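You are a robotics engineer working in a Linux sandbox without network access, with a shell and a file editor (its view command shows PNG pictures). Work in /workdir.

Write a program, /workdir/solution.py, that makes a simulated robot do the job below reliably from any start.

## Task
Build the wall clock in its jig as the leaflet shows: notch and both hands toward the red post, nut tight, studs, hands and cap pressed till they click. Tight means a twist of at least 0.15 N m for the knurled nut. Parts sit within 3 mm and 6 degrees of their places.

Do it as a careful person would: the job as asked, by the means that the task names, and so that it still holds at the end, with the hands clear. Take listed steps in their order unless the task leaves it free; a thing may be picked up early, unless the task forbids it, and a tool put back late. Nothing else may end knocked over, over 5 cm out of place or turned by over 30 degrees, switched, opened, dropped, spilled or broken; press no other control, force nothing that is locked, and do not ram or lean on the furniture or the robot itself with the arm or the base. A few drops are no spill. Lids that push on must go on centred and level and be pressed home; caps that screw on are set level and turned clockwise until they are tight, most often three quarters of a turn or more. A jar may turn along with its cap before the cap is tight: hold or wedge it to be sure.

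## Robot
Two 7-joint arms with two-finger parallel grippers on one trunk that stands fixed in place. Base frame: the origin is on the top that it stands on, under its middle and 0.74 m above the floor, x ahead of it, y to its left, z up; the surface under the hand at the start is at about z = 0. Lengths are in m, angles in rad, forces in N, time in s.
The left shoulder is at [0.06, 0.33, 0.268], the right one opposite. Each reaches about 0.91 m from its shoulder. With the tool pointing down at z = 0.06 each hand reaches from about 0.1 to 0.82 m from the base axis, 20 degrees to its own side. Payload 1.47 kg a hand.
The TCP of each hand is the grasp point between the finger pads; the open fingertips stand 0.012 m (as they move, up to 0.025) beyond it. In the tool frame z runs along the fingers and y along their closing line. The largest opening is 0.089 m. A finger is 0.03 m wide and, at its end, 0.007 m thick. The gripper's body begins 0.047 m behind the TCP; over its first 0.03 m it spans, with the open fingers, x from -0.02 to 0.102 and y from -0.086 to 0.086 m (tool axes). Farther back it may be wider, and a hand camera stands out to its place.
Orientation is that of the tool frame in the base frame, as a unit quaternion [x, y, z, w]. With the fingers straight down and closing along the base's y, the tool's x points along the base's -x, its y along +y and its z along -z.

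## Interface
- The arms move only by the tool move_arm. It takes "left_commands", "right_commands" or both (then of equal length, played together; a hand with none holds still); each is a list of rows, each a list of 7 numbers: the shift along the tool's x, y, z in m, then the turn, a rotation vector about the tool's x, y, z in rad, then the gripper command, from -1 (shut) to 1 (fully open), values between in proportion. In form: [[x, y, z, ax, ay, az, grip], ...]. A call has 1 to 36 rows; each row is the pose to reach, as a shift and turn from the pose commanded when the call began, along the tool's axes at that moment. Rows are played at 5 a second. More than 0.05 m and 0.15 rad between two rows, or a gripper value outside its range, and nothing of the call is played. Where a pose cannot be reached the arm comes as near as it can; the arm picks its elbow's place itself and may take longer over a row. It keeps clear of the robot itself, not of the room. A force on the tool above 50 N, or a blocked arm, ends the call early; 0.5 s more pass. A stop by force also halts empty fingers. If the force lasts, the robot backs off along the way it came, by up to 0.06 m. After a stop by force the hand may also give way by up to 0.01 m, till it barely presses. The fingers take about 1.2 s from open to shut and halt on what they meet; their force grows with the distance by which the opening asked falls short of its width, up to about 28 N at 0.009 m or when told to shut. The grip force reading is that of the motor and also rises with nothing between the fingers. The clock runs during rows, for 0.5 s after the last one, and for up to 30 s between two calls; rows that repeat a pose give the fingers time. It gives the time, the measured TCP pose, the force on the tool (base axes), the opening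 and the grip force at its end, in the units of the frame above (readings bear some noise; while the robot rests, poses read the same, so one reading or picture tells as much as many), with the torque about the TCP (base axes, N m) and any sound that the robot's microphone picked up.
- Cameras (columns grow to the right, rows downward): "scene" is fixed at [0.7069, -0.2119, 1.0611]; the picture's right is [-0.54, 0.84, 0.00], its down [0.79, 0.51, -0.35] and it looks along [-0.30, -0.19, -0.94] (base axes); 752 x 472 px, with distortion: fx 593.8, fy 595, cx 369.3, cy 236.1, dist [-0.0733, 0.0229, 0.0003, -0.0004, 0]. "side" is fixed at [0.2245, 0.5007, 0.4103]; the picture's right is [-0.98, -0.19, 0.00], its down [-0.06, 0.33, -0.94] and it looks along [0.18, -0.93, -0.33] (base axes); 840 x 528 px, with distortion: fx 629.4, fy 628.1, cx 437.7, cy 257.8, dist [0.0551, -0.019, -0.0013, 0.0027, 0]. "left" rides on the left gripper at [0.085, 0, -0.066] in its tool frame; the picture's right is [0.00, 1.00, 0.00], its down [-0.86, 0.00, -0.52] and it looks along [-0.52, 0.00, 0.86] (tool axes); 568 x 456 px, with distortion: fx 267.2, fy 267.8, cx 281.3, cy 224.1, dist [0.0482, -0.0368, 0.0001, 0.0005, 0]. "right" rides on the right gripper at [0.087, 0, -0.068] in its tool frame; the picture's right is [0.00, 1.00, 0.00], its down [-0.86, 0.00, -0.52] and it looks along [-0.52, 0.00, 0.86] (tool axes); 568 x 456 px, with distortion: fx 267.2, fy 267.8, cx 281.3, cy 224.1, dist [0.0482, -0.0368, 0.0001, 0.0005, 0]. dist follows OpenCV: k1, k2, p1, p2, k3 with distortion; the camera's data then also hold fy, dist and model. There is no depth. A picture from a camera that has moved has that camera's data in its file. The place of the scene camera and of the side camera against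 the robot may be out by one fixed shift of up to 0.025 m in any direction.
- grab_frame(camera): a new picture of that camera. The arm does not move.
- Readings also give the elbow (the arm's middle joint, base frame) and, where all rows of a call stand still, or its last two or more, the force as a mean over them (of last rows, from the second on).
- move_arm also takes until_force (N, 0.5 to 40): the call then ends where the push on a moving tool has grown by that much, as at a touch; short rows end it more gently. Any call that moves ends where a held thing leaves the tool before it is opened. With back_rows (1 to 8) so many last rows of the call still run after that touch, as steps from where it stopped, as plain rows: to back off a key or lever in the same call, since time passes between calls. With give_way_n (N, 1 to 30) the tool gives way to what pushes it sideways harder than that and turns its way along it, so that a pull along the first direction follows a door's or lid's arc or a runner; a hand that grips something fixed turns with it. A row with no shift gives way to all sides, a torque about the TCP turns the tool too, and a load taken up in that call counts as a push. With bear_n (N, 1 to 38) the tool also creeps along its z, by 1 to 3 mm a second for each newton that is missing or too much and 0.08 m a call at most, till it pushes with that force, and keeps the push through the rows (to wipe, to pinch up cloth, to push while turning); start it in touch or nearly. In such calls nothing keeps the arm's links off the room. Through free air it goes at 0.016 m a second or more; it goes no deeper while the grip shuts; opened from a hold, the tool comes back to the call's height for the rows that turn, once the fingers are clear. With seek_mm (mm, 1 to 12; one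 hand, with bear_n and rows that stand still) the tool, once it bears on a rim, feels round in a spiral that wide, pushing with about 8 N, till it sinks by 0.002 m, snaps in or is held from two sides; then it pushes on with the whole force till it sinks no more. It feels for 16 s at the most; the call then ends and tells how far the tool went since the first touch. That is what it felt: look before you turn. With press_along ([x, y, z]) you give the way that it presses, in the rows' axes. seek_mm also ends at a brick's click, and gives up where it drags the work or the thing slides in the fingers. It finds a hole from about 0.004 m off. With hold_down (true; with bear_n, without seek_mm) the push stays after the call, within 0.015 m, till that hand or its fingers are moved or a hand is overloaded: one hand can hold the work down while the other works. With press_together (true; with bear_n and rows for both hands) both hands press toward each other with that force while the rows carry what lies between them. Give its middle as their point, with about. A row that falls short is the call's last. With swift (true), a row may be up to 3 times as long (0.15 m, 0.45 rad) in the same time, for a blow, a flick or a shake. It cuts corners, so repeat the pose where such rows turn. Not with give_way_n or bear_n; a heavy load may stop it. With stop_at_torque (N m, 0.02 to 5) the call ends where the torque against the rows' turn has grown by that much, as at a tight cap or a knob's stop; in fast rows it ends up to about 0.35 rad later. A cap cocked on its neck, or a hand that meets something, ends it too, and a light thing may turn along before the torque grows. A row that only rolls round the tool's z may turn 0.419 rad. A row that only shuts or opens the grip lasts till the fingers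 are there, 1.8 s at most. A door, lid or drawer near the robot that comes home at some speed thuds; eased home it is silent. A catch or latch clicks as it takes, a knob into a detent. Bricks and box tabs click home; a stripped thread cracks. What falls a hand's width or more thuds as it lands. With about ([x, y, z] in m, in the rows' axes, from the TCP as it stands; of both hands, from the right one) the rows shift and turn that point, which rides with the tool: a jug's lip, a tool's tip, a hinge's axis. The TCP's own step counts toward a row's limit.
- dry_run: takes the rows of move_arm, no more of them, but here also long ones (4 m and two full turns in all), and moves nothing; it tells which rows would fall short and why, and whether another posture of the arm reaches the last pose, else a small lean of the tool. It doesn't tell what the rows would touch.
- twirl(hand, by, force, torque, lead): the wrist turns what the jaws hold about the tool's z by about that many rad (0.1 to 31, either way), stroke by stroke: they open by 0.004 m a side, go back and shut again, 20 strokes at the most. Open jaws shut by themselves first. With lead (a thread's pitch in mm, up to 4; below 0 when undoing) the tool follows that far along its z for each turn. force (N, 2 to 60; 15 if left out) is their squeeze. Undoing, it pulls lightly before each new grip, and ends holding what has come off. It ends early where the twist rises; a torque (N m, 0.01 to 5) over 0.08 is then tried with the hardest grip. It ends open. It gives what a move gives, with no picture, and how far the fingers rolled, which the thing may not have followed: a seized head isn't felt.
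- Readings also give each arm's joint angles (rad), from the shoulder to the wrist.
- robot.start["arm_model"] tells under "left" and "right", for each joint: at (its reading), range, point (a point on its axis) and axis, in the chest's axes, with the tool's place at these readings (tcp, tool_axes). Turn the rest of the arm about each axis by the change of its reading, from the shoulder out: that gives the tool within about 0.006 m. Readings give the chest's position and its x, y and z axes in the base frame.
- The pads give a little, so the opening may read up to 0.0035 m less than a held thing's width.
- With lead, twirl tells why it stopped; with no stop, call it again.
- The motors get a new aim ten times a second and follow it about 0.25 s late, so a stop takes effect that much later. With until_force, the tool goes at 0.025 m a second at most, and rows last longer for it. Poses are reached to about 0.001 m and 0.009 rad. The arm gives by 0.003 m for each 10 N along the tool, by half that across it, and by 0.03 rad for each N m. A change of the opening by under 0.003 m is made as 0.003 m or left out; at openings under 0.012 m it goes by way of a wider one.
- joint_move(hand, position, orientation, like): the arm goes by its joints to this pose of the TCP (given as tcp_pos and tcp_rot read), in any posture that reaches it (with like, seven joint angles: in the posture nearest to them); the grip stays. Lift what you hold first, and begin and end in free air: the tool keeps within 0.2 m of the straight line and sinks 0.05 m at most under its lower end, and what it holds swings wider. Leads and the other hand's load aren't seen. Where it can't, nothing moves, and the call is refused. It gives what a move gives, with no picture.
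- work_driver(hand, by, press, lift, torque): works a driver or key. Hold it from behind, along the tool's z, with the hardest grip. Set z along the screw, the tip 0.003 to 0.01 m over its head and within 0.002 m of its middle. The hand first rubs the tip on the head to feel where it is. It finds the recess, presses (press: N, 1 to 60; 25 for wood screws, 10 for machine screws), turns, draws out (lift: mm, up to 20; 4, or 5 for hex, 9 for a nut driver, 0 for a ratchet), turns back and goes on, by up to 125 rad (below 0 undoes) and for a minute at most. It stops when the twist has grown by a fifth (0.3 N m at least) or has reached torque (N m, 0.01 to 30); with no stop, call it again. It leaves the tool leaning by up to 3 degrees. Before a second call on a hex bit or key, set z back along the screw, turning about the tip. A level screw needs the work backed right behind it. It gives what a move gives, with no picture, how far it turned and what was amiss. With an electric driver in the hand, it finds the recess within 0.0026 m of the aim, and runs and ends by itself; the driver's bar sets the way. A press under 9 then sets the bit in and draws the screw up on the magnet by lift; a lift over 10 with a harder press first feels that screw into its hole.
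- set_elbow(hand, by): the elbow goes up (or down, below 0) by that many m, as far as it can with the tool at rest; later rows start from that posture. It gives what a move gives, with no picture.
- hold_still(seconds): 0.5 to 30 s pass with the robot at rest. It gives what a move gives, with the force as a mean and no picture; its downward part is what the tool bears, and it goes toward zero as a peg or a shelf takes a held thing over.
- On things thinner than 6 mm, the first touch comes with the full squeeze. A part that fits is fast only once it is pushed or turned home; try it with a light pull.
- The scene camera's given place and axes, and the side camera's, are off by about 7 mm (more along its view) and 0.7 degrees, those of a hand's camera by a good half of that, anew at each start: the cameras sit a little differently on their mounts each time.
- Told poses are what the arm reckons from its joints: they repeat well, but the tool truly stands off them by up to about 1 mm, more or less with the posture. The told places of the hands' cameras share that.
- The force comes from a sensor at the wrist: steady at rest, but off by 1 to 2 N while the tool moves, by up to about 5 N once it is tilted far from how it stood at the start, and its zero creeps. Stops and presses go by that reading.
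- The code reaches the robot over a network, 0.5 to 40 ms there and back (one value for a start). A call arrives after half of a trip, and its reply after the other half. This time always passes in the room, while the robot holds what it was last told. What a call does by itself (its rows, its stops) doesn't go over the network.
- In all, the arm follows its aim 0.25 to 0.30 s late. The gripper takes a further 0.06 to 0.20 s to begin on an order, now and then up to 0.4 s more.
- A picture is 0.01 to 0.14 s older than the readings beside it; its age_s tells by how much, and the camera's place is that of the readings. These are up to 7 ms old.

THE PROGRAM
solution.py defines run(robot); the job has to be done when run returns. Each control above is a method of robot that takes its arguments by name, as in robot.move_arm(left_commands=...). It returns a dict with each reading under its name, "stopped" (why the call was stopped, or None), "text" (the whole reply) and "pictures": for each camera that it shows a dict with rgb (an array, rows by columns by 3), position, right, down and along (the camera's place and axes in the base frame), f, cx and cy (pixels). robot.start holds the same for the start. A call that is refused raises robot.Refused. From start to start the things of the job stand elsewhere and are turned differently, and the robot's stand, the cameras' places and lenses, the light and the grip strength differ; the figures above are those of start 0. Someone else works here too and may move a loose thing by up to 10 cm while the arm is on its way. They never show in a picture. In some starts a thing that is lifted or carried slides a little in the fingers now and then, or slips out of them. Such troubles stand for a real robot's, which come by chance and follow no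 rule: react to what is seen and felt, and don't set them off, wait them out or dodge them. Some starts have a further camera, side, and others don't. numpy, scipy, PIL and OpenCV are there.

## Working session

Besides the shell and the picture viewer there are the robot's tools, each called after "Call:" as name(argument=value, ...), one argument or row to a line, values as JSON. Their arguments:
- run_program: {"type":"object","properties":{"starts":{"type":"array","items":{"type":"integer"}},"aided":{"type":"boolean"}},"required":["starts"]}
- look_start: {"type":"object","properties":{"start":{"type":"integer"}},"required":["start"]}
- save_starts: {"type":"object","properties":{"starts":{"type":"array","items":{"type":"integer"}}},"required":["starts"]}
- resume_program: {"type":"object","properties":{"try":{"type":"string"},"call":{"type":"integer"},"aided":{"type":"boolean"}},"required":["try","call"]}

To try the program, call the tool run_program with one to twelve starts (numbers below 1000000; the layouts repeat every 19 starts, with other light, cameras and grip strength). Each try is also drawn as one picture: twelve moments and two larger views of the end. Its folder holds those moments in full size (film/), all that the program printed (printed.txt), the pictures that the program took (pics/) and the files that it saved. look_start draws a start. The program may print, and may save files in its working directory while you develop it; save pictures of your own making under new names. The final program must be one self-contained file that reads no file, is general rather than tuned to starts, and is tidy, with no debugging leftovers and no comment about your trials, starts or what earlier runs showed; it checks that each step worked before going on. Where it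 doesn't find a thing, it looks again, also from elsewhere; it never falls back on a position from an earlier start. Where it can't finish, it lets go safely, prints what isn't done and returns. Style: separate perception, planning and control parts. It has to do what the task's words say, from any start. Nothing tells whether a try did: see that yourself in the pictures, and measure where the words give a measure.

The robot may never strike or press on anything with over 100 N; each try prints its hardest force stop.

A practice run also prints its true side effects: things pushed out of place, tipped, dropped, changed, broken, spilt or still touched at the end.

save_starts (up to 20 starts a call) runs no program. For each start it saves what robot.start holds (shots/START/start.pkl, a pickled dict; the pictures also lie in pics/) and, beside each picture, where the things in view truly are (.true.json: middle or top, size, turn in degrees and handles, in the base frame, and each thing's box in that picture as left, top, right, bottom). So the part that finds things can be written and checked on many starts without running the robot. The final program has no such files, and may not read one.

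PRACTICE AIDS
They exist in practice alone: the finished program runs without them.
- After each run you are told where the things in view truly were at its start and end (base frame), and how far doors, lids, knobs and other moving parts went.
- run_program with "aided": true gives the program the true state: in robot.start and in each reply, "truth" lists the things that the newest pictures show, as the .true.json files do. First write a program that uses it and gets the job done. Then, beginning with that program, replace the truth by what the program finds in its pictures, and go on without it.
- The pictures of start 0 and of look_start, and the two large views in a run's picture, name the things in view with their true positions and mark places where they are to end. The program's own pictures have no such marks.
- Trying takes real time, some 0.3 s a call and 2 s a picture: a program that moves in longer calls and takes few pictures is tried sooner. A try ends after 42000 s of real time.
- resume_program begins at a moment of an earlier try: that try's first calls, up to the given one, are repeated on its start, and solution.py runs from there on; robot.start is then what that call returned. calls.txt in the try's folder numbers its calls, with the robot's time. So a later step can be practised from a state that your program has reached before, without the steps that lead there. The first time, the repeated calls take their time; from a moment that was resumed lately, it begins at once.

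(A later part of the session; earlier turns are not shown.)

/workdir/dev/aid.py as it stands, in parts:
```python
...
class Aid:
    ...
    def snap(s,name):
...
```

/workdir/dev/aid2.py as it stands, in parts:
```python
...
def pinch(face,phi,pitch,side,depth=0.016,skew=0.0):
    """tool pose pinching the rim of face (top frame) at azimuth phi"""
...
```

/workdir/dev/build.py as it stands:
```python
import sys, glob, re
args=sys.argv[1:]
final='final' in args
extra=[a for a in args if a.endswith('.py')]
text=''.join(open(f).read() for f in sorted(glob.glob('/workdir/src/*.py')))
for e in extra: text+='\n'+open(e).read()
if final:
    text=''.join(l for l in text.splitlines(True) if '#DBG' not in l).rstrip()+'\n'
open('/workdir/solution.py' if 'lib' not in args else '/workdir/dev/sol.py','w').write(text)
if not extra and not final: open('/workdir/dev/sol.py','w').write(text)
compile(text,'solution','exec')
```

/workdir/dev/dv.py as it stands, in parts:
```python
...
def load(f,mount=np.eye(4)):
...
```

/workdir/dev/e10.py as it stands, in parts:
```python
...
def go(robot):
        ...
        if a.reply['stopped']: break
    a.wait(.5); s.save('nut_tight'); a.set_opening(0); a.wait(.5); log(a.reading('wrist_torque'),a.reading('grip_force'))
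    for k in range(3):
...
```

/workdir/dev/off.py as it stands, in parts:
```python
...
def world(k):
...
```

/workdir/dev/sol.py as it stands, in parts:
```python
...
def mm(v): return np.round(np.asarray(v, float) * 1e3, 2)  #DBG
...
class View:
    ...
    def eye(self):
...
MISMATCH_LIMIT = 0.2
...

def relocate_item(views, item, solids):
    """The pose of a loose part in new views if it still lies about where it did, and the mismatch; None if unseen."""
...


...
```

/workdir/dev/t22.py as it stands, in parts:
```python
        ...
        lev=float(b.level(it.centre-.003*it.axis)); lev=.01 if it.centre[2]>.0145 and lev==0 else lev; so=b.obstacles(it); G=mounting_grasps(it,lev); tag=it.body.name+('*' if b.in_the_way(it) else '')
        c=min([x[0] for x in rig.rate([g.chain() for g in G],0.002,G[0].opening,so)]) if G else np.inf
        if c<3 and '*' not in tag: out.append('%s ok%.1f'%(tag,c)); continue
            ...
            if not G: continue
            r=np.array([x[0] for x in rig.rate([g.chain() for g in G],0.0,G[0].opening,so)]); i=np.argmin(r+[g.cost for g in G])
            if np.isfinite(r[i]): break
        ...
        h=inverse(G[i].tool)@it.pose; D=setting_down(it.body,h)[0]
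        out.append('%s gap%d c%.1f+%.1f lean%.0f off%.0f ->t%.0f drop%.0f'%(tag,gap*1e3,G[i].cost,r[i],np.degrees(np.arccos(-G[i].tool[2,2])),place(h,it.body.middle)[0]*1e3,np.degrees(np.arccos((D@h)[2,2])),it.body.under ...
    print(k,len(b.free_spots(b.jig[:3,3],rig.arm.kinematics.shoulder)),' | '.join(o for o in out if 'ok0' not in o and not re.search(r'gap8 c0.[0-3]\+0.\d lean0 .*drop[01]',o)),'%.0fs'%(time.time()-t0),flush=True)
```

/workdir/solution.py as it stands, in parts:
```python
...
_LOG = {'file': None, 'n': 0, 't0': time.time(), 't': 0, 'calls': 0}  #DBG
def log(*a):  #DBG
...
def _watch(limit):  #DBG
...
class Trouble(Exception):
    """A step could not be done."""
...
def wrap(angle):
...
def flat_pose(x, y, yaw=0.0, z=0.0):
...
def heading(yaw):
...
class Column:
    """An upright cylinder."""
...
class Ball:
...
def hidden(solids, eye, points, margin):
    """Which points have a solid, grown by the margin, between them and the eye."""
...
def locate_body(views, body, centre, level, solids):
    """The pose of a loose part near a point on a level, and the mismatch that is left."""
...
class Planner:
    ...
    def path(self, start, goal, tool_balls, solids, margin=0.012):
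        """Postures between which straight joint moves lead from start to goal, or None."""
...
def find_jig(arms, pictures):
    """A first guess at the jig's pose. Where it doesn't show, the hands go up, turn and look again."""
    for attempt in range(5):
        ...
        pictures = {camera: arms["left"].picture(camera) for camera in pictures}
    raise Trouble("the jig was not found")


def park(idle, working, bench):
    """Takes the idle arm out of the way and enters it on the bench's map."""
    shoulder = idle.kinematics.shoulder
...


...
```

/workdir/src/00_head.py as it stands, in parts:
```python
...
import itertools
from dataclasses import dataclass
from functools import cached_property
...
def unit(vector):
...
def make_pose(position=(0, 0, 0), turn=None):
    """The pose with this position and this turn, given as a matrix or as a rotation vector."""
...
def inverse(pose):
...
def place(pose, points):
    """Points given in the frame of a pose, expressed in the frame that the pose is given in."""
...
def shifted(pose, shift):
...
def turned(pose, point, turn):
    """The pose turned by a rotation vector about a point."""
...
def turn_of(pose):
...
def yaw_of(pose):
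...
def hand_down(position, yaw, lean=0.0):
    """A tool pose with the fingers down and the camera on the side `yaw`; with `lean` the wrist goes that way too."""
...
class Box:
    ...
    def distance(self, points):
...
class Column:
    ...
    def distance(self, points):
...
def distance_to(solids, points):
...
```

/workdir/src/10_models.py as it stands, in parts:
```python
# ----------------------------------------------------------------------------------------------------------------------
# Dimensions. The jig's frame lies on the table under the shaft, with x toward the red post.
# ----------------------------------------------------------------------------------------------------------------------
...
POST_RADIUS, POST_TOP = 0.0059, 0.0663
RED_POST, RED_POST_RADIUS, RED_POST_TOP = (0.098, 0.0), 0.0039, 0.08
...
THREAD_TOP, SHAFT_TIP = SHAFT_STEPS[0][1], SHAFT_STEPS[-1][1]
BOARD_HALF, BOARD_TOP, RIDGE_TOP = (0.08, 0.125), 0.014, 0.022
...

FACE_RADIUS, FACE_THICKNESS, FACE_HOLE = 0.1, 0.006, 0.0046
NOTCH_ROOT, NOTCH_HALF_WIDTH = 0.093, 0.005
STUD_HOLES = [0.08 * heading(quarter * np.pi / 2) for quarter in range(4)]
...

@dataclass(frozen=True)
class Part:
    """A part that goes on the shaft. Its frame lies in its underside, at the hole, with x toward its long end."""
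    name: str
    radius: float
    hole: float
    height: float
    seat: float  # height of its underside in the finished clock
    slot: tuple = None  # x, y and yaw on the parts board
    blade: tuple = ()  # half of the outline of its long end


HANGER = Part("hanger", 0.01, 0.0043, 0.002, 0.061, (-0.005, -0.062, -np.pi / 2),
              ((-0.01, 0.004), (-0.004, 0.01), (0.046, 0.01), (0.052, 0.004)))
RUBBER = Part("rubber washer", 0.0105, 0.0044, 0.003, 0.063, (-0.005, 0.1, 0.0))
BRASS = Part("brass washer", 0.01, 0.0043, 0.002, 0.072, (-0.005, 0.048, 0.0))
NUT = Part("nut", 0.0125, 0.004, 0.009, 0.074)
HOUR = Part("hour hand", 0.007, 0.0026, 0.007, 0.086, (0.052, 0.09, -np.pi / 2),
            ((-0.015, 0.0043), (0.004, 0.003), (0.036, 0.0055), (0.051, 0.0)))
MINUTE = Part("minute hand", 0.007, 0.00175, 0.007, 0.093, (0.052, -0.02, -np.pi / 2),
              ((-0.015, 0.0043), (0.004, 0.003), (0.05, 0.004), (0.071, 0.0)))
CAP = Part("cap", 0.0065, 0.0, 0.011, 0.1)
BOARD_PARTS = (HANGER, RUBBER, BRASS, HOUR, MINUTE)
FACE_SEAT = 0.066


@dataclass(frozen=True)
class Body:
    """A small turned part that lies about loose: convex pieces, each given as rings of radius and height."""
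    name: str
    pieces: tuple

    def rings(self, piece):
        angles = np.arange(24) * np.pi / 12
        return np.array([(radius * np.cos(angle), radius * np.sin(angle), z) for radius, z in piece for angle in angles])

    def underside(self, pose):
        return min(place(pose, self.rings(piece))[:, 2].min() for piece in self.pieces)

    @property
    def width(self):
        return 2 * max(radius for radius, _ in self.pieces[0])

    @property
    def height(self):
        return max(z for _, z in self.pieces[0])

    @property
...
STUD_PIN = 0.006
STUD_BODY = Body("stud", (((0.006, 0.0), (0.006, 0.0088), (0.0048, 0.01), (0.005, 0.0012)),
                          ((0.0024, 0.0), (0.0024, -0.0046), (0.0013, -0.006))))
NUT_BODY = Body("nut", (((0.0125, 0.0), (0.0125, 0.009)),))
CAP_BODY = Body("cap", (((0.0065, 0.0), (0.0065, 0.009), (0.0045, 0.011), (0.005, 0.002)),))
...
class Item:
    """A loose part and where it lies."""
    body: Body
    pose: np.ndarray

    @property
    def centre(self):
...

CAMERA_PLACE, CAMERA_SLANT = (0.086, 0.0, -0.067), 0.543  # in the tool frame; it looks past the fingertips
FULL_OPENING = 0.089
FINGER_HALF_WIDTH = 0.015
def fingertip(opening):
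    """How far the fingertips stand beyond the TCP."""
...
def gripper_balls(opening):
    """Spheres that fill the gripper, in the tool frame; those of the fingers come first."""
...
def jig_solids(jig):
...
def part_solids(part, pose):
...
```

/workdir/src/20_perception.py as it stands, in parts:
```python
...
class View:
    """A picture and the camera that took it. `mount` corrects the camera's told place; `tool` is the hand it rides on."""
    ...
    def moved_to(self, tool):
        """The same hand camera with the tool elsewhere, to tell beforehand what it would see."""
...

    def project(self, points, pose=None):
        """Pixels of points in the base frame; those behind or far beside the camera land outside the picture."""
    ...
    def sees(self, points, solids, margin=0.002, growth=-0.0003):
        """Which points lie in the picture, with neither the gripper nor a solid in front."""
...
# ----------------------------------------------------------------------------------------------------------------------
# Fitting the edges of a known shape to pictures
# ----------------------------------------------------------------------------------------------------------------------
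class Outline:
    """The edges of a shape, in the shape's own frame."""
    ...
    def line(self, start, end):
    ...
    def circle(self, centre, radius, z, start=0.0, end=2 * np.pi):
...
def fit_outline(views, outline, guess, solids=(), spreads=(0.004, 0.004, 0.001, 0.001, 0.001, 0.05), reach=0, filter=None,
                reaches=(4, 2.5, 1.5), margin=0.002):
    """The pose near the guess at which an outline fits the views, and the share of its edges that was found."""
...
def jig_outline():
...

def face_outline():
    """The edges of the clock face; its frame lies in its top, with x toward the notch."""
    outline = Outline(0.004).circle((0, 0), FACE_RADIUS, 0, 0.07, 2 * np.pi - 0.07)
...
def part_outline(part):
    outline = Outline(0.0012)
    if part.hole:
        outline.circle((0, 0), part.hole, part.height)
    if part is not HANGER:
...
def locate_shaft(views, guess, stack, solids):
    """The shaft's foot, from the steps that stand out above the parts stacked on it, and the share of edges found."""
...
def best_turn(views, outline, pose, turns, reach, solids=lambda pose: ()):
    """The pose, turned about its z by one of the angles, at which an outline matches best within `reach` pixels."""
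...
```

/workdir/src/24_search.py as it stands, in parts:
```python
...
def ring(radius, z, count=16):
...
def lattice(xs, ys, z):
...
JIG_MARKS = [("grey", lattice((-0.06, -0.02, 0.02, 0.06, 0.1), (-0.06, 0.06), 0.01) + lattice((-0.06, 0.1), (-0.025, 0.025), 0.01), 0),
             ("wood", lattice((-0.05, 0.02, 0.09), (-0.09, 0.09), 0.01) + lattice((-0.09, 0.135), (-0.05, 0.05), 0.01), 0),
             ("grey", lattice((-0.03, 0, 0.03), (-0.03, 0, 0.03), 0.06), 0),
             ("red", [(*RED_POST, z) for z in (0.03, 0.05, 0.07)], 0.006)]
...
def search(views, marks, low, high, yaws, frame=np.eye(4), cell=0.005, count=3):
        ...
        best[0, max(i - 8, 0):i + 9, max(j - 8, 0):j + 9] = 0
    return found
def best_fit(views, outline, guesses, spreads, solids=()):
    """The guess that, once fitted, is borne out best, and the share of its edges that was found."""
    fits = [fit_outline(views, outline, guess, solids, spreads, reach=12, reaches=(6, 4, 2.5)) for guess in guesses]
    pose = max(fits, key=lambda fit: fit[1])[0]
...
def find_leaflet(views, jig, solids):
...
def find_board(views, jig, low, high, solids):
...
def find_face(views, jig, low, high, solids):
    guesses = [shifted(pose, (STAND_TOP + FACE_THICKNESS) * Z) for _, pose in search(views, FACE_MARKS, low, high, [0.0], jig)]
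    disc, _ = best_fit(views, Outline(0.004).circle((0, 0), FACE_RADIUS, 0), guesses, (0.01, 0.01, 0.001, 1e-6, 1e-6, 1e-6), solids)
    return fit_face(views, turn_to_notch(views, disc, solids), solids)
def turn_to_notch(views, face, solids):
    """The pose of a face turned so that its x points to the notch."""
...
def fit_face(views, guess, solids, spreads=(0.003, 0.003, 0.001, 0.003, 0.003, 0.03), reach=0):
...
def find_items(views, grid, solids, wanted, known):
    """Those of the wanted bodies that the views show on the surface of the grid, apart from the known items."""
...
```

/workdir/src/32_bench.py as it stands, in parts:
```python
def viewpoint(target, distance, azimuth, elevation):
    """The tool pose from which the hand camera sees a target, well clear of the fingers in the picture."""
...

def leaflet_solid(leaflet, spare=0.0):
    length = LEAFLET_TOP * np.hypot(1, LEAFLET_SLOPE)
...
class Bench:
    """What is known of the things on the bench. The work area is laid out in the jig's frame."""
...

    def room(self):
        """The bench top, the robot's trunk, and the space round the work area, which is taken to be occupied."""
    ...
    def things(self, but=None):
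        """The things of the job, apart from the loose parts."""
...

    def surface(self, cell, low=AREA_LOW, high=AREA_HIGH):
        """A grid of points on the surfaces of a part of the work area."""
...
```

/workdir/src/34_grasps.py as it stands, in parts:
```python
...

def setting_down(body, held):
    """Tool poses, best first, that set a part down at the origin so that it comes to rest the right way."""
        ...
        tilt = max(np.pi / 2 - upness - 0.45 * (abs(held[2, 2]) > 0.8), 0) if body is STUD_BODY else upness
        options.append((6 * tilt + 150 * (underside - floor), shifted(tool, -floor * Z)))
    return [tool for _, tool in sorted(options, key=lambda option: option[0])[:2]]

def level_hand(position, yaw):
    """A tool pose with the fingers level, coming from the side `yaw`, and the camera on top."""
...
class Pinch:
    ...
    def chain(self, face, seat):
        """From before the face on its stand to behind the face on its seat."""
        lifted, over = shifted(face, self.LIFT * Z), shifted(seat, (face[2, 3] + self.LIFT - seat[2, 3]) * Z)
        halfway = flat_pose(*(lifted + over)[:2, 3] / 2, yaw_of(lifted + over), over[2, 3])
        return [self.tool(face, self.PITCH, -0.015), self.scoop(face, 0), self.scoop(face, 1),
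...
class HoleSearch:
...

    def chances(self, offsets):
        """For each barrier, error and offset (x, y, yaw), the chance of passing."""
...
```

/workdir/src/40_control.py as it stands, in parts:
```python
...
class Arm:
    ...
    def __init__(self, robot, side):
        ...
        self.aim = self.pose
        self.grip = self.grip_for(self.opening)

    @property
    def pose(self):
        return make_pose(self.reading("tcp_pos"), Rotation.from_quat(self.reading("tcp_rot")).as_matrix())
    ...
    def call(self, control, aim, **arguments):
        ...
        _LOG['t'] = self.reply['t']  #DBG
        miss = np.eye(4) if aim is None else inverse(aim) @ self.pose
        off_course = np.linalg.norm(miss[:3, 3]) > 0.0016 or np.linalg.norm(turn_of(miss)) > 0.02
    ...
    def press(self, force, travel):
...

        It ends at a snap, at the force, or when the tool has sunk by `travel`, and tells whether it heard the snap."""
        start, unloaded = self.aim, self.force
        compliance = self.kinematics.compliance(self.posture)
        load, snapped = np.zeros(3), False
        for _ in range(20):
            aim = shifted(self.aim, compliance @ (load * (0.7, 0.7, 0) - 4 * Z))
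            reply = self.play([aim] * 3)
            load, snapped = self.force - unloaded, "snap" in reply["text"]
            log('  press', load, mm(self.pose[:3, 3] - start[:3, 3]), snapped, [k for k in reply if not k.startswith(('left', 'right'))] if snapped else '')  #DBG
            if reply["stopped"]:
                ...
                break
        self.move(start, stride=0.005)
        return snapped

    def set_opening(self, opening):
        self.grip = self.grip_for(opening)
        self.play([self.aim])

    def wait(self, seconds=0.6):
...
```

```bash
cd /workdir && python3 dev/pk.py m 4 0.7 runs/018_start0/10[0-7]_*.pkl; ls runs/018_start0 runs/016_start0 runs/010_start0| tr '\n' ' '; cat dev/t13.py dev/t20.py | cut -c1-240
```

```text
runs/010_start0: 20_down.pkl 21_down.pkl 22_down.pkl 23_after.pkl 24_pre.pkl 25_pre.pkl 26_held.pkl 27_over.pkl 28_down.pkl 29_down.pkl 30_down.pkl 31_rel.pkl 32_after.pkl calls.txt film film.png log.txt pics printed.txt solution.py state_rubber.pk state_rubber_done.pk  runs/016_start0: 100_dial.pkl 101_stud.pkl 102_stud.pkl 103_held.pkl 104_aim.pkl 105_in.pkl 106_in.pkl 107_in.pkl 108_in.pkl 109_in.pkl 110_in.pkl 111_rel.pkl 112_after.pkl calls.txt film film.png log.txt pics printed.txt solution.py state_stud_over.pk state_stud_set.pk  runs/018_start0: 100_after.pkl 101_pre.pkl 102_pre.pkl 103_held.pkl 104_over.pkl 105_in.pkl 106_rel.pkl 107_after.pkl 108_pre.pkl 109_pre.pkl 110_held.pkl calls.txt film film.png log.txt pics printed.txt solution.py state_hour_in.pk state_stud_done.pk from dv import *
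M=pickle.load(open('cal.pkl','rb')); K={}
def tp(t,dy=0,z=0): return flat_pose(t['centre'][0],t['centre'][1],np.radians(t['yaw']+dy),z)
for run,(m,jig) in M.items():
    s=int(run.split('start')[1]); vs=views(run,'survey',m)
    if not vs: continue
    vs+=views(run,'jig',m)[:4]; so=jig_solids(jig)
    T=tr.truth(s); out=[str(s)]; K[run]={}
    for name,f,key,dy,dx in (('face',lambda:find_face(vs,jig,(-.3,-.55),(.3,.45),so),'poured clock face',90,0),('board',lambda:find_board(vs,jig,(-.3,-.55),(.3,.45),so),'parts board',90,0),('leaf',lambda:find_leaflet(vs,jig,so),'leaflet',90
        t0=time.time(); p,sup=f(); K[run][name]=p
        if key not in T: out.append('%s %.2f'%(name,sup)); continue
        t=tp(T[key][0],dy)@flat_pose(dx,0); e=inverse(t)@p
        out.append('%s %.2f %s %.1f (%.1fs)'%(name,sup,mm(e[:3,3]).round(1),np.degrees(yaw_of(e)),time.time()-t0))
    print(' | '.join(out))
pickle.dump(K,open('things.pkl','wb'))
from t15 import *
ims=[]; items=[]
for run in K:
    s,vs,b,solids,L=setup(run); t0=time.time()
    cell=.002; xs,ys=(np.arange(a,c,cell) for a,c in zip(b.AREA_LOW,b.AREA_HIGH))
    grid=place(b.jig,np.stack(np.meshgrid(xs,ys,[0.],indexing='ij'),-1)[:,:,0]); grid[...,2]=b.level(grid,0.02)+.011
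    out=[]
    for st,p in find_spots(vs,grid,cap_cue,solids)[:4]:
        d=[np.linalg.norm(p[:2]-t['centre'][:2]) for k,t in L]; i=np.argmin(d); name=L[i][0][-4:] if d[i]<.012 else 'x'
        ok=sorted([v for v in vs if v.sees(p[None],solids,0.006,0.002)[0]],key=lambda v:np.linalg.norm(v.eye-p))[:3]
        P,mis=locate_body(ok,CAP_BODY,p,b.level(p,.02)+.0005,solids)
        out.append('%s:%.2f %.2f%s'%(name,st,mis,mm(place(P,.0055*Z)-L[i][1]['centre']) if name!='x' else ''))
        if name!='x': ims+=[draw(e,P,sc=6,pad=6,maxs=150) for e in sol._LOG['edges'][0]]; items.append((ok,P))
    print(s,' '.join(out),'%.1fs'%(time.time()-t0))
mont(ims,11)
dims(items,lambda d:Outline(0.0012).circle((0,0),d['r'],.011),{'r':.0062},slop=[.002,.002,.001,1e-6,1e-6,1e-6],rounds=(1.5,1.5))
```

View /workdir/view/m.png

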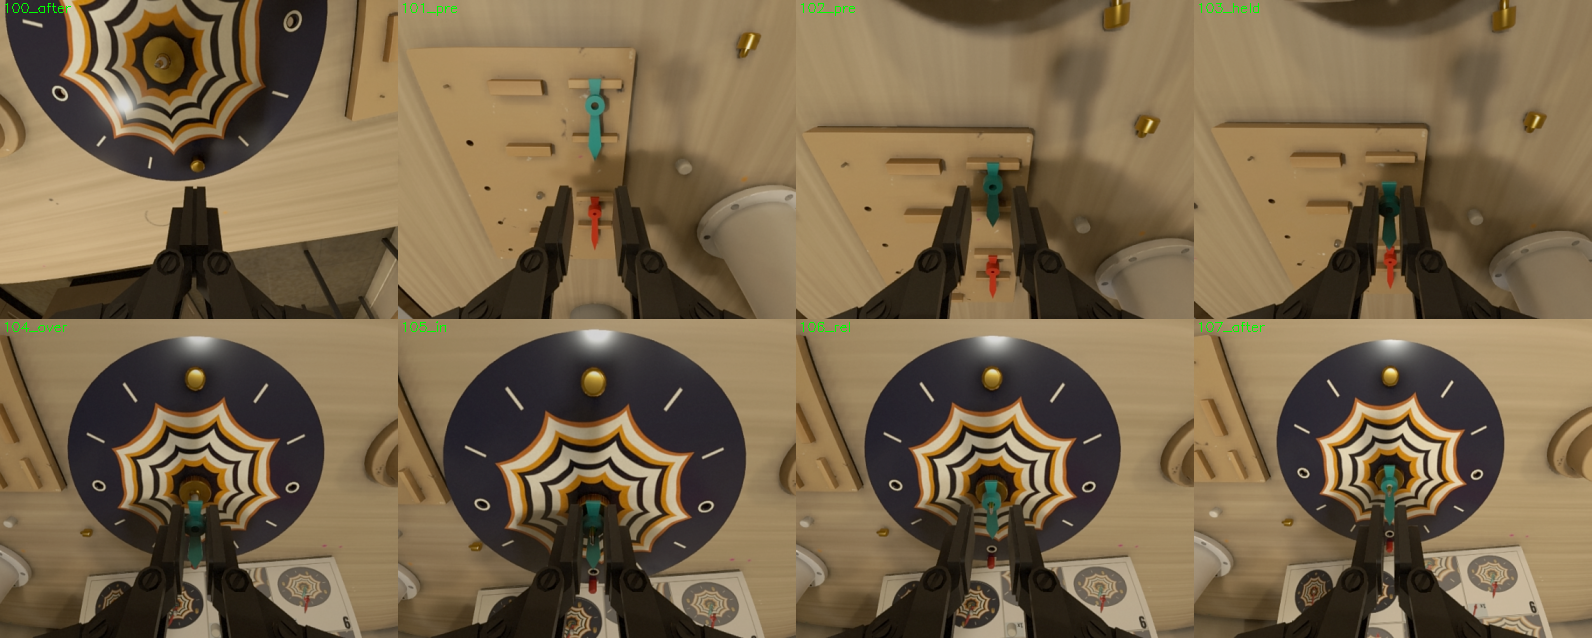

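```bash
cd /workdir
python3 - <<'EOF'
import re
p='/workdir/src/34_grasps.py'; s=open(p).read()
a=s.index('@dataclass\nclass Grasp'); b=s.index('def setting_down')
s=s[:a]+'''@dataclass
class Grasp:
    tool: np.ndarray
    width: float  # of the part between the pads
    gap: float = 0.011  # by how much more the jaws are open before they shut
    cost: float = 0.0

    def back(self, distance):
        return self.tool @ make_pose(-distance * Z)

    def chain(self):
        """Above the part, and at the part with enough lift for the clearance from its support not to count."""
        return [self.back(0.025), shifted(self.tool, 0.0025 * Z)]

    def following(self, old, new):
        """The grasp after its part has turned out to lie at the new pose rather than the old one."""
        tool = turned(self.tool, old[:3, 3], turn_of(new @ inverse(old)) * Z)
        return replace(self, tool=shifted(tool, (new - old)[:3, 3] * (1, 1, 0)))


def fingers_at(point, yaw, lean=0.0, offset=0.0):
    """The tool pose that has a point between the fingertips, `offset` from their middle toward the camera."""
    return hand_down(point, yaw, lean) @ make_pose((-offset, 0, -TIP))


def lowest_corner(tool):
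    return place(tool, [(-FINGER_HALF_WIDTH, 0, TIP), (FINGER_HALF_WIDTH, 0, TIP)])[:, 2].min()


def squared(held):
    """The pose of a part in the tool frame once the pads have centred it and turned its flanks to themselves."""
    axis, side = held[:3, 2], Y * np.sign(held[1, 1] + 1e-9)
    if abs(axis[1]) > 0.7:
        return held
    axis = unit(axis * (1, 0, 1))
    return make_pose(held[:3, 3] * (1, 0, 1), np.array([np.cross(side, axis), side, axis]).T)


def part_grasps(part, pose):
    """The grasps of a part that lies on the ridges of the board."""
    point = place(pose, (part.pinch[0], 0, part.pinch[1]))
    return [Grasp(fingers_at(point, yaw_of(pose) + turn), 2 * part.radius, 0.012) for turn in (0, np.pi)]


def mounting_grasps(item, level):
    """The grasps in which a loose part can be mounted; there are none if it lies the wrong way."""
    foot = item.centre * (1, 1, 0) + (level + 0.001) * Z
    if item.body is STUD_BODY:
        tools = [fingers_at(foot, np.arctan2(item.axis[1], item.axis[0]), 0, STUD_OFFSET)] if abs(item.axis[2]) < 0.15 else []
    else:
        tools = [fingers_at(foot + 0.001 * Z, yaw) for yaw in ALL_ROUND] if item.axis[2] > 0.98 else []
    return [Grasp(tool, item.body.width) for tool in tools]


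def bites(item):
    """The ways for the jaws to shut on a loose part: yaws, turns away from them, line of touch, width and cost."""
    body, along = item.body, np.arctan2(item.axis[1], item.axis[0])
    flank = place(item.pose, np.linspace(0, body.height, 21)[:, None] * Z)
    if abs(item.axis[2]) > 0.97:
        yield [0.0], np.arange(48) * np.pi / 24, flank, body.width, np.zeros(48)
    else:
        turns = np.array([0, -0.2, 0.2, -0.4, 0.4] if body is STUD_BODY else [0.0])
        yield [along, along + np.pi], turns, flank, body.width, 2 * np.abs(turns)
    if body is STUD_BODY and abs(item.axis[2]) < 0.15:
        ends = place(item.pose, (body.height - STUD_PIN) / 2 * Z) + np.linspace(-0.002, 0.002, 9)[:, None] * Z
        yield [along - np.pi / 2, along + np.pi / 2], np.zeros(1), ends, body.height + STUD_PIN, np.full(1, 0.8)


def shifting_grasps(item, level, gap, solids, count=60):
    """The best grasps of any kind, the jaws open by `gap` more than the part is wide, that keep the gripper clear."""
    solids = [solid for solid in solids if solid.distance(item.centre) < 0.3]
    best_offset = STUD_OFFSET if item.body is STUD_BODY and abs(item.axis[2]) > 0.97 else 0.0
    grasps = []
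    for yaws, turns, touch, width, turn_costs in bites(item):
        middle, balls = touch.mean(0), gripper_balls(width + gap)
        spins = np.array([turned(np.eye(4), middle, turn * Z) for turn in turns])
        for yaw, lean, offset, lift in itertools.product(yaws, np.arange(-3, 4) * 0.3,
                                                         (0, -0.006, 0.006, -0.0105, 0.0105, -0.013, 0.013), (0.001, 0.003, 0.005)):
            tool = fingers_at(middle, yaw, lean, offset)
            tool = tool @ make_pose(Z * (lowest_corner(tool) - level - lift) / np.cos(lean))
            x, _, z = place(inverse(tool), touch).T
            hold = np.linalg.norm(touch[-1] - touch[0]) * np.mean((np.abs(x) < FINGER_HALF_WIDTH - 0.002) & (z < TIP - 0.002))
            if hold > 0.0035:
                tools = spins @ tool
                centres = np.einsum("nab,mb->nma", tools[:, :3, :3], balls[:, :3]) + tools[:, None, :3, 3] + 0.0025 * Z
                clearances = (distance_to(solids, centres) - balls[:, 3]).min(1)
                costs = (0.8 * abs(lean) + 25 * abs(offset - best_offset) + 150 * max(0.007 - hold, 0) + turn_costs
                         + 400 * np.maximum(0.003 - clearances, 0))
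                grasps += [Grasp(tools[index], width, gap, costs[index]) for index in np.flatnonzero(clearances > 0.0002)]
    chosen = {}
    for grasp in sorted(grasps, key=lambda grasp: grasp.cost):
        chosen.setdefault(tuple(np.round(2.5 * grasp.tool[:3, ::2]).flat), grasp)
    return list(chosen.values())[:count]


'''+s[b:]
a=s.index('def level_hand'); b=s.index('@dataclass\nclass Pinch'); s=s[:a]+s[b:]
s=s.replace("options.append((6 * tilt + 150 * (underside - floor), shifted(tool, -floor * Z)))","options.append((6 * tilt + 150 * (underside - floor) + 0.1 * abs(lean), shifted(tool, -floor * Z)))")
s=s.replace('''    def chances(self''','''    def explains(self, height):
        return any(abs(top - height) < 0.0018 for top, _, _ in self.barriers)

    def chances(self''')
open(p,'w').write(s)

p='/workdir/src/00_head.py'; s=open(p).read()
s=s.replace('from dataclasses import dataclass','from dataclasses import dataclass, replace')
open(p,'w').write(s)

p='/workdir/src/10_models.py'; s=open(p).read()
s=s.replace('''    blade: tuple = ()  # half of the outline of its long end
''','''    pinch: tuple = None  # x and z of the fingertips that take it from there
    blade: tuple = ()  # half of the outline of its long end
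''')
s=s.replace("(-0.005, -0.062, -np.pi / 2),\n","(-0.005, -0.062, -np.pi / 2), (0.021, -0.002),\n")
s=s.replace("(-0.005, 0.1, 0.0))","(-0.005, 0.1, 0.0), (0.0, -0.002))").replace("(-0.005, 0.048, 0.0))","(-0.005, 0.048, 0.0), (0.0, -0.003))")
s=s.replace("(0.052, 0.09, -np.pi / 2),\n","(0.052, 0.09, -np.pi / 2), (0.0, 0.001),\n").replace("(0.052, -0.02, -np.pi / 2),\n","(0.052, -0.02, -np.pi / 2), (0.0, 0.001),\n")
open(p,'w').write(s)
p='/workdir/dev/t22.py'; s=open(p).read()
s=s.replace("0.002,G[0].opening,so","0.002,G[0].width+G[0].gap,so").replace("0.0,G[0].opening,so","0.0,G[0].width+G[0].gap,so").replace("out.append('%s gap%d c","out.append('%s w%d gap%d c").replace("%(tag,gap*1e3,","%(tag,G[i].width*1e3,gap*1e3,").replace("r'gap8 c0","r'gap8 c0")
open(p,'w').write(s)
EOF
python3 dev/build.py lib && cd dev && timeout 500 python3 t22.py 2>&1 | cut -c1-260
```

```text
0 194 stud ok1.7 | stud* w12 gap8 c0.0+0.6 lean0 off-0 ->t89 drop-0 | cap w13 gap8 c0.5+0.7 lean17 off-11 ->t0 drop-0 2s
1 274 stud* w12 gap8 c0.0+0.2 lean0 off-0 ->t89 drop-0 3s
2 192 stud w12 gap8 c1.1+0.5 lean34 off-13 ->t89 drop-0 | stud* NONE(0)[-16.43 108.29   5.9 ] | nut* w25 gap8 c0.8+0.3 lean17 off11 ->t0 drop-0 3s
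3 248 stud w12 gap8 c1.1+1.0 lean34 off11 ->t89 drop-0 2s
4 257 stud w12 gap8 c0.1+1.6 lean0 off6 ->t89 drop-0 | stud ok1.3 | stud w12 gap8 c0.0+0.8 lean0 off-0 ->t89 drop-0 | stud* w16 gap8 c1.4+0.1 lean0 off6 ->t92 drop-0 | nut* w25 gap8 c0.6+0.1 lean17 off0 ->t0 drop2 1s
5 241 stud w12 gap8 c0.0+1.4 lean0 off0 ->t89 drop-0 | stud ok1.7 1s
6 229 stud ok1.8 | stud ok1.8 | cap ok1.4 0s
7 224 stud w12 gap8 c0.5+0.8 lean17 off10 ->t89 drop0 | stud w12 gap8 c2.5+0.6 lean52 off-11 ->t89 drop-0 | stud w12 gap8 c1.4+0.6 lean52 off-11 ->t115 drop0 | stud* w12 gap8 c0.6+0.3 lean0 off11 ->t89 drop0 | cap ok1.7 1s
8 279 stud* w12 gap8 c0.1+0.2 lean0 off6 ->t89 drop-0 1s
9 233 stud w12 gap8 c0.5+0.4 lean17 off-10 ->t89 drop-0 | stud w12 gap8 c0.1+1.3 lean0 off-6 ->t89 drop-0 | stud* w12 gap8 c0.0+0.2 lean0 off-0 ->t89 drop-0 2s
10 185 stud ok1.3 | stud* w12 gap8 c0.0+0.1 lean0 off0 ->t89 drop-0 | stud* w12 gap8 c0.9+0.2 lean0 off6 ->t89 drop0 1s
11 220 stud w12 gap8 c0.6+1.5 lean0 off13 ->t89 drop-0 | stud w12 gap8 c0.7+0.2 lean0 off-13 ->t89 drop-0 | stud w12 gap8 c0.0+0.6 lean0 off-0 ->t89 drop-0 1s
12 245 stud w12 gap8 c0.5+0.5 lean17 off-11 ->t89 drop-0 | stud w12 gap8 c0.5+0.7 lean17 off11 ->t89 drop-0 | stud* w12 gap8 c0.3+0.2 lean0 off-11 ->t89 drop-0 | nut ok1.7 2s
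13 172 stud* w12 gap8 c0.5+0.4 lean17 off10 ->t89 drop-0 | stud* w12 gap8 c0.5+0.3 lean17 off10 ->t89 drop0 | stud* w12 gap8 c0.7+0.2 lean0 off-10 ->t114 drop-0 2s
14 265 stud w12 gap8 c1.1+0.4 lean34 off-11 ->t89 drop0 | stud ok1.3 | stud* w16 gap4 c2.4+0.2 lean0 off13 ->t92 drop0 1s
15 229 stud* w12 gap8 c0.7+0.2 lean0 off-6 ->t89 drop0 | stud* w12 gap8 c0.3+0.2 lean0 off-10 ->t89 drop-0 | nut w25 gap8 c1.4+0.4 lean52 off-13 ->t0 drop0 | cap ok1.6 2s
16 186 stud ok1.7 | stud* w12 gap8 c0.0+0.1 lean0 off0 ->t89 drop-0 | cap w13 gap8 c0.8+0.6 lean34 off-11 ->t0 drop-0 3s
17 249 stud w12 gap8 c1.5+0.7 lean52 off-13 ->t89 drop0 | stud* w12 gap8 c0.7+0.1 lean0 off11 ->t89 drop0 | stud* w12 gap8 c0.0+0.2 lean0 off-0 ->t89 drop-0 | nut w25 gap8 c0.9+0.5 lean34 off10 ->t26 drop-0 1s
18 248 stud ok1.8 | nut w25 gap8 c0.3+0.2 lean0 off-11 ->t1 drop7 1s
```

```bash
cd /workdir/dev && python3 - <<'EOF'
from off import *
rig=world(2); b=rig.bench; J=inverse(b.jig)
print('face',mm((J@b.face)[:3,3]),np.degrees(yaw_of(J@b.face)),'shoulder',mm(place(J,rig.arm.kinematics.shoulder)))
for it in b.loose: print(it.body.name,mm(place(J,it.centre)),J[:3,:3]@it.axis)
EOF
ls /workdir/shots/2/pics; cd /workdir; python3 dev/pk.py m 2 1.2 shots/2/pics/*scene.png shots/2/pics/*left.png shots/2/pics/*right.png
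```

```text
face [-98.99 161.22  46.5 ] 5.000000000000001 shoulder [-265.98 -154.23  268.  ]
stud [-153.86  -99.04    5.9 ] [-0.3744  0.9266 -0.0349]
stud [ 126.22 -370.22    5.9 ] [-0.5874  0.8085 -0.0349]
stud [ 138.68 -129.91    5.9 ] [-0.913  -0.4065 -0.0349]
stud [-16.43 108.29   5.9 ] [-0.9988  0.0349 -0.0349]
nut [-126.57  -13.44    5.  ] [0. 0. 1.]
cap [ 39.6  103.24   6.  ] [0. 0. 1.]
000_left.json
000_left.png
000_left.true.json
000_right.json
000_right.png
000_right.true.json
000_scene.json
000_scene.png
000_scene.true.json
000_side.json
000_side.png
000_side.true.json
```

View /workdir/view/m.png

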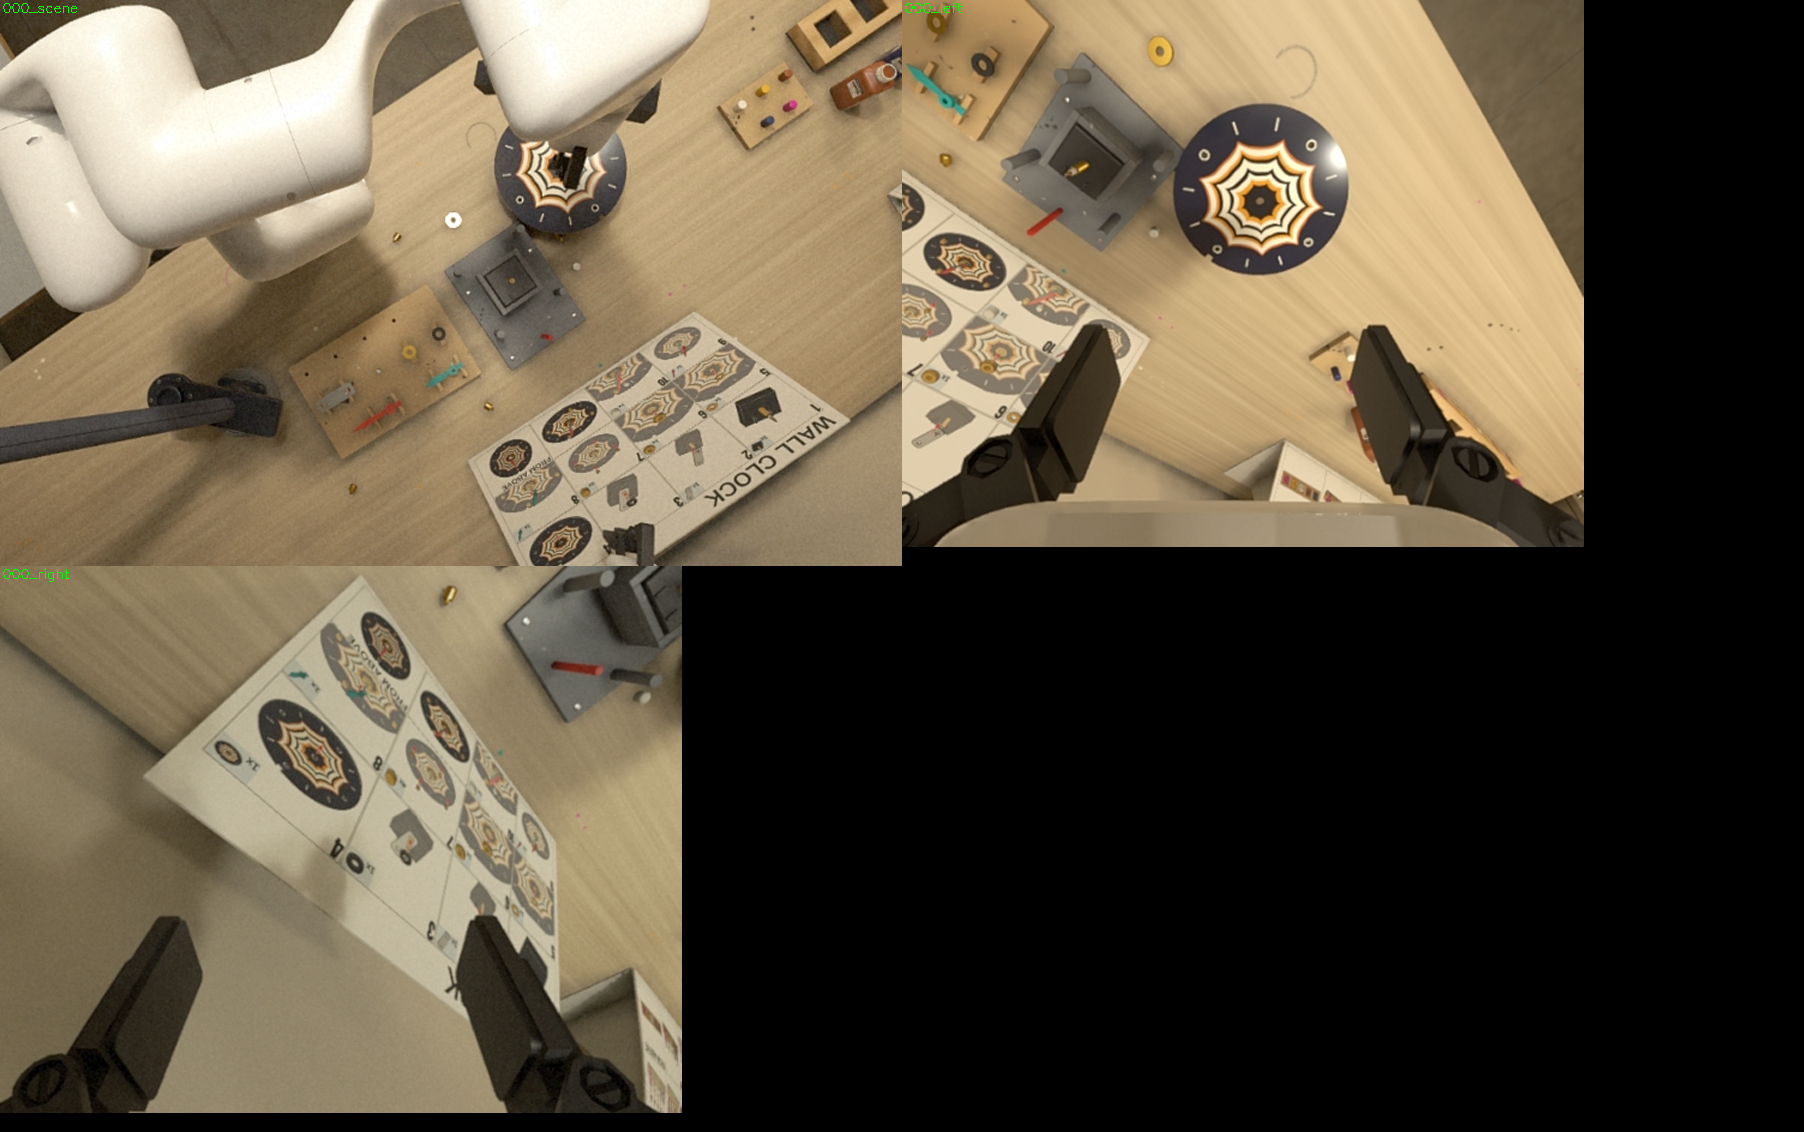

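```bash
cd /workdir && cat > src/45_rig.py <<'EOF'
class Rig:
    """The working arm with its camera and its load, moving among the things on the bench."""

    SIGHTING_OFFSETS = [(-0.05, 0, 0), (-0.03, 0.04, 0), (-0.03, -0.04, 0), (0, 0.045, 0), (0, -0.045, 0), (0, 0, -0.01)]

    def __init__(self, arm, bench):
        self.arm, self.bench = arm, bench
        self.mount = np.eye(4)
        self.load = None

    @property
    def load_pose(self):
        return self.arm.pose @ self.load.held

    def balls(self, opening=None):
        balls = gripper_balls(self.arm.opening if opening is None else opening)
        return balls if self.load is None else np.r_[balls, self.load.balls()]

    def rate(self, chains, margin=0.004, opening=None, solids=None):
        """For each chain of poses, the cost of passing it, and the postures along it."""
        solids = self.bench.obstacles() if solids is None else solids
        rated = self.arm.planner.postures(chains, self.balls(opening), solids, self.arm.posture, margin) if len(chains) else []
        return np.array([cost for cost, _ in rated]), [postures for _, postures in rated]

    def go(self, chains, margin=0.004, bias=0.0, opening=None, solids=None):
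        """Goes to the start of the best chain of poses that the arm can pass, and tells which it is, or None."""
        costs, postures = self.rate(chains, margin, opening, solids)
        costs = costs + bias
        for index in np.argsort(costs)[:min(4, np.isfinite(costs).sum())]:
            for _ in range(2):
                route = self.arm.planner.path(self.arm.posture, postures[index][0], self.balls(), self.bench.obstacles())
                if route is None:
                    log('no path', index)  #DBG
                    break
                arrived = self.arm.follow(route, chains[index][0])
                self.check_load()
                if arrived:
                    return index
        log('NO WAY', len(chains), np.isfinite(costs).sum())  #DBG
        return None

    def reach(self, chains, place_name, **options):
        index = self.go(chains, **options)
        if index is None:
            raise Trouble(f"the arm found no way to {place_name}")
        return index

    def rise(self, height):
        """Lifts the tool until the fingertips stand at least at this height."""
        missing = height - lowest_corner(self.arm.aim)
        if missing > 0.002:
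            self.arm.shift(missing * Z, stride=0.02)

    # Looking

    def view(self, name='v'):
        self.arm.wait(0.5)
        view = View(self.arm.picture(), self.mount, self.arm.pose, self.arm.opening)
        _snap(self, name)  #DBG
        return view

    def arm_solids(self):
        """The whole arm as it stands, for the pictures of a fixed camera."""
        centres, radii = self.arm.kinematics.balls(self.arm.posture, gripper_balls(self.arm.opening)[-23:])
        return self.arm.planner.own_base + self.bench.other_arm + [Ball(*ball) for ball in zip(centres[0], radii)]

    def screens(self, but=None):
        """What may hide a thing from the hand camera."""
        return self.bench.room()[1:4] + self.bench.things(but) + self.bench.other_arm + self.arm.planner.own_base

    def look_at(self, target, distance, azimuths=ALL_ROUND, elevations=(1.3,), but=None, name='v'):
        """A view of a target from one of these directions, earlier elevations preferred, or None."""
        options = [(viewpoint(target, distance, azimuth, elevation), 0.4 * rank)
                   for rank, elevation in enumerate(elevations) for azimuth in azimuths]
        screens = self.screens(but)
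        options = [(pose, bias) for pose, bias in options if not hidden(screens, place(pose, CAMERA_PLACE), target[None], 0.004)[0]]
        if self.go([[pose] for pose, _ in options], 0.008, np.array([bias for _, bias in options])) is None:
            return None
        return self.view(name)

    def look_twice(self, target, distance, elevations, but=None, name='v'):
        """Views of a target from two sides, as far as the arm gets there."""
        first = self.look_at(target, distance, ALL_ROUND, elevations, but, name)
        if first is None:
            return []
        away = first.eye - target
        azimuths = np.arctan2(away[1], away[0]) + np.array([1.0, -1.0, 1.5, -1.5, 2.1, -2.1])
        second = self.look_at(target, distance, azimuths, elevations, but, name)
        return [first] if second is None else [first, second]

    # Taking and setting down

    def approach(self, grasps, but, margin, bias=0.0):
        """Brings the open hand over the best of the grasps. Gives that grasp and two views of the part, or None."""
        solids = self.bench.obstacles(but)
        costs = np.array([grasp.cost for grasp in grasps]) + bias
        for opening in {grasp.width + grasp.gap for grasp in grasps}:
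            group = [index for index, grasp in enumerate(grasps) if grasp.width + grasp.gap == opening]
            costs[group] += self.rate([grasps[index].chain() for index in group], margin, opening, solids)[0]
        for index in np.argsort(costs)[:min(3, np.isfinite(costs).sum())]:
            grasp = grasps[index]
            self.arm.set_opening(grasp.width + grasp.gap)
            chains = [[grasp.back(0.055) @ make_pose(offset), grasp.back(0.04) @ make_pose(np.array(offset) / 2), *grasp.chain()]
                      for offset in self.SIGHTING_OFFSETS]
            if self.go(chains, margin, 0.3 * np.arange(len(chains)), grasp.width + grasp.gap, solids) is not None:
                aside = self.view('aside')
                if not self.arm.move(grasp.back(0.025), until_force=6):
                    raise Trouble("the hand met something on its way to a part")
                return grasp, [aside, self.view('hover')]
        return None

    def take(self, grasp, thing, pose, surface=False, squeeze=0.0):
        """Lowers the hand into a grasp, shuts it to the opening `squeeze` and lifts the thing that lies at the pose.

        With `surface` the fingertips first feel for what it lies on."""
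        arm, way = self.arm, grasp.tool[:3, 2]
        arm.settle(grasp.back(0.015), -0.005 * way, 0.0004)
        touched = arm.touch((0.02 if surface else 0.015) * way, 2.5 if surface else 4, 0.002)
        short = (grasp.tool[:3, 3] - arm.pose[:3, 3]) @ way
        log('  take: touched', touched, 'short', mm(short))  #DBG
        if short > 0.0025:
            arm.move(grasp.back(0.04))
            raise Trouble(f"the fingers met something above the {thing.name}")
        if surface:
            arm.shift(-(0.001 if touched else 0.005) * way)
        arm.set_opening(squeeze)
        arm.wait(0.5)
        origin, caught = arm.pose, -0.0035 < arm.opening - grasp.width < 0.0025
        if caught:
            self.load = Load(thing, squared(inverse(origin) @ pose), arm.opening, origin)
            log('  held', mm((inverse(origin) @ pose)[:3, 3]), mm(arm.opening))  #DBG
        else:
            arm.set_opening(grasp.width + grasp.gap)
        arm.move(grasp.back(0.035), stride=0.012)
        if not caught:
            raise Trouble(f"the fingers missed the {thing.name}")
        self.check_load()

    def check_load(self):
        """Raises Trouble if what the hand held has left it."""
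        if self.load is not None and (self.arm.opening < self.load.width - 0.003 or self.arm.lost_load):
            name, self.load = self.load.thing.name, None
            raise Trouble(f"the {name} slipped out of the fingers")

    def release(self, gap=0.008):
        width, self.load = self.load.width, None
        self.arm.set_opening(width + gap)

    def set_down(self, tools, solids=None, bias=0.0):
        """Puts the load down with the tool at the best of these poses, and tells where it then lies."""
        chains = [[tool @ make_pose(-0.04 * Z), shifted(tool, 0.006 * Z)] for tool in tools]
        tool = tools[self.reach(chains, "a place to set its load down", margin=0.0, bias=bias, solids=solids)]
        self.arm.move(shifted(tool, 0.008 * Z), until_force=5)
        self.arm.touch(-0.011 * Z, 2.5)
        self.check_load()
        pose = self.load_pose
        self.release()
        self.arm.move(self.arm.aim @ make_pose(-0.04 * Z))
        return pose

    # Fitting

    def insert(self, seat, search, start, force=2.5, seek=False, tries=9):
        """Lowers the load from the height `start` to its seat, trying offsets until it has passed all barriers."""
        arm, offset = self.arm, np.zeros(3)
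        for _ in range(tries):
            above = seat @ flat_pose(*offset, start - seat[2, 3])
            arm.settle(above @ inverse(self.load.held), 0.004 * Z, about=self.load.held[:3, 3])
            self.check_load()
            landed = inverse(seat) @ self.load_pose
            for _ in range(3):
                touched = arm.touch((seat[2, 3] - 0.002 - self.load_pose[2, 3]) * Z, force)
                height = self.load_pose[2, 3]
                if not touched or height < seat[2, 3] + 0.008 or search.explains(height):
                    break
            log('  insert', self.load.thing.name, 'offset', mm(landed[:2, 3]), round(np.degrees(yaw_of(landed)), 2), 'stop', mm(height), touched)  #DBG
            if seek and not search.is_through(height):
                arm.seek()
                log('  seek', mm((inverse(seat) @ self.load_pose)[:2, 3]), mm(self.load_pose[2, 3]))  #DBG
            self.check_load()
            if search.is_through(self.load_pose[2, 3]):
                return
            if 'peek' in _LOG: _LOG['peek']('stopped')  #DBG
            offset = search.stopped((*landed[:2, 3], yaw_of(landed)), height)
            arm.shift((start - self.load_pose[2, 3]) * Z, stride=0.005)
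        raise Trouble(f"the {self.load.thing.name} did not go on")

    def press_home(self, top, opening, yaws=ALL_ROUND):
        """Presses with the fingertips on a part whose top is at this point, and tells whether it clicked."""
        arm, snaps = self.arm, self.arm.snaps
        tools = [hand_down(top + fingertip(opening) * Z, yaw) for yaw in yaws]
        arm.set_opening(opening)
        nearest = min(tools, key=lambda tool: np.linalg.norm(turn_of(inverse(tool) @ arm.aim)))
        step = inverse(nearest) @ arm.aim
        if np.linalg.norm(step[:2, 3]) > 0.005 or np.linalg.norm(turn_of(step)) > 0.3:
            chains = [[shifted(tool, 0.03 * Z), shifted(tool, 0.004 * Z)] for tool in tools]
            nearest = tools[self.reach(chains, "a part that is to be pressed", margin=0.001)]
        arm.settle(shifted(nearest, 0.014 * Z), 0.005 * Z, 0.0004)
        for _ in range(2):
            touched = arm.touch((nearest[2, 3] - 0.004 - arm.aim[2, 3]) * Z, 2.5)
            if not touched or arm.pose[2, 3] < nearest[2, 3] + 0.003:
                break
        log('  press from', mm(arm.pose[:3, 3] - nearest[:3, 3]), touched)  #DBG
        if touched:
            arm.press(40, 0.007)
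        arm.move(shifted(nearest, 0.03 * Z))
        return arm.snaps > snaps
EOF
cat > src/47_scout.py <<'EOF'


class Scout:
    """Takes the hand camera where it is needed to find and measure things, and enters them on the bench's map."""

    def __init__(self, rig):
        self.rig, self.bench = rig, rig.bench
        self.missing = [STUD_BODY] * 4 + [NUT_BODY, CAP_BODY]  # loose parts that have yet to be found
        self.scene_mount, self.scene_quality = None, 0.45

    def calibrate(self):
        """Measures the jig and, with it, how the hand camera sits on its mount. Gives the views that it took."""
        rig, bench, views = self.rig, self.bench, []
        overview = rig.look_at(place(bench.jig, (0.02, 0, 0.11)), 0.24, elevations=(1.4, 1.2), name='over')
        if overview is not None:
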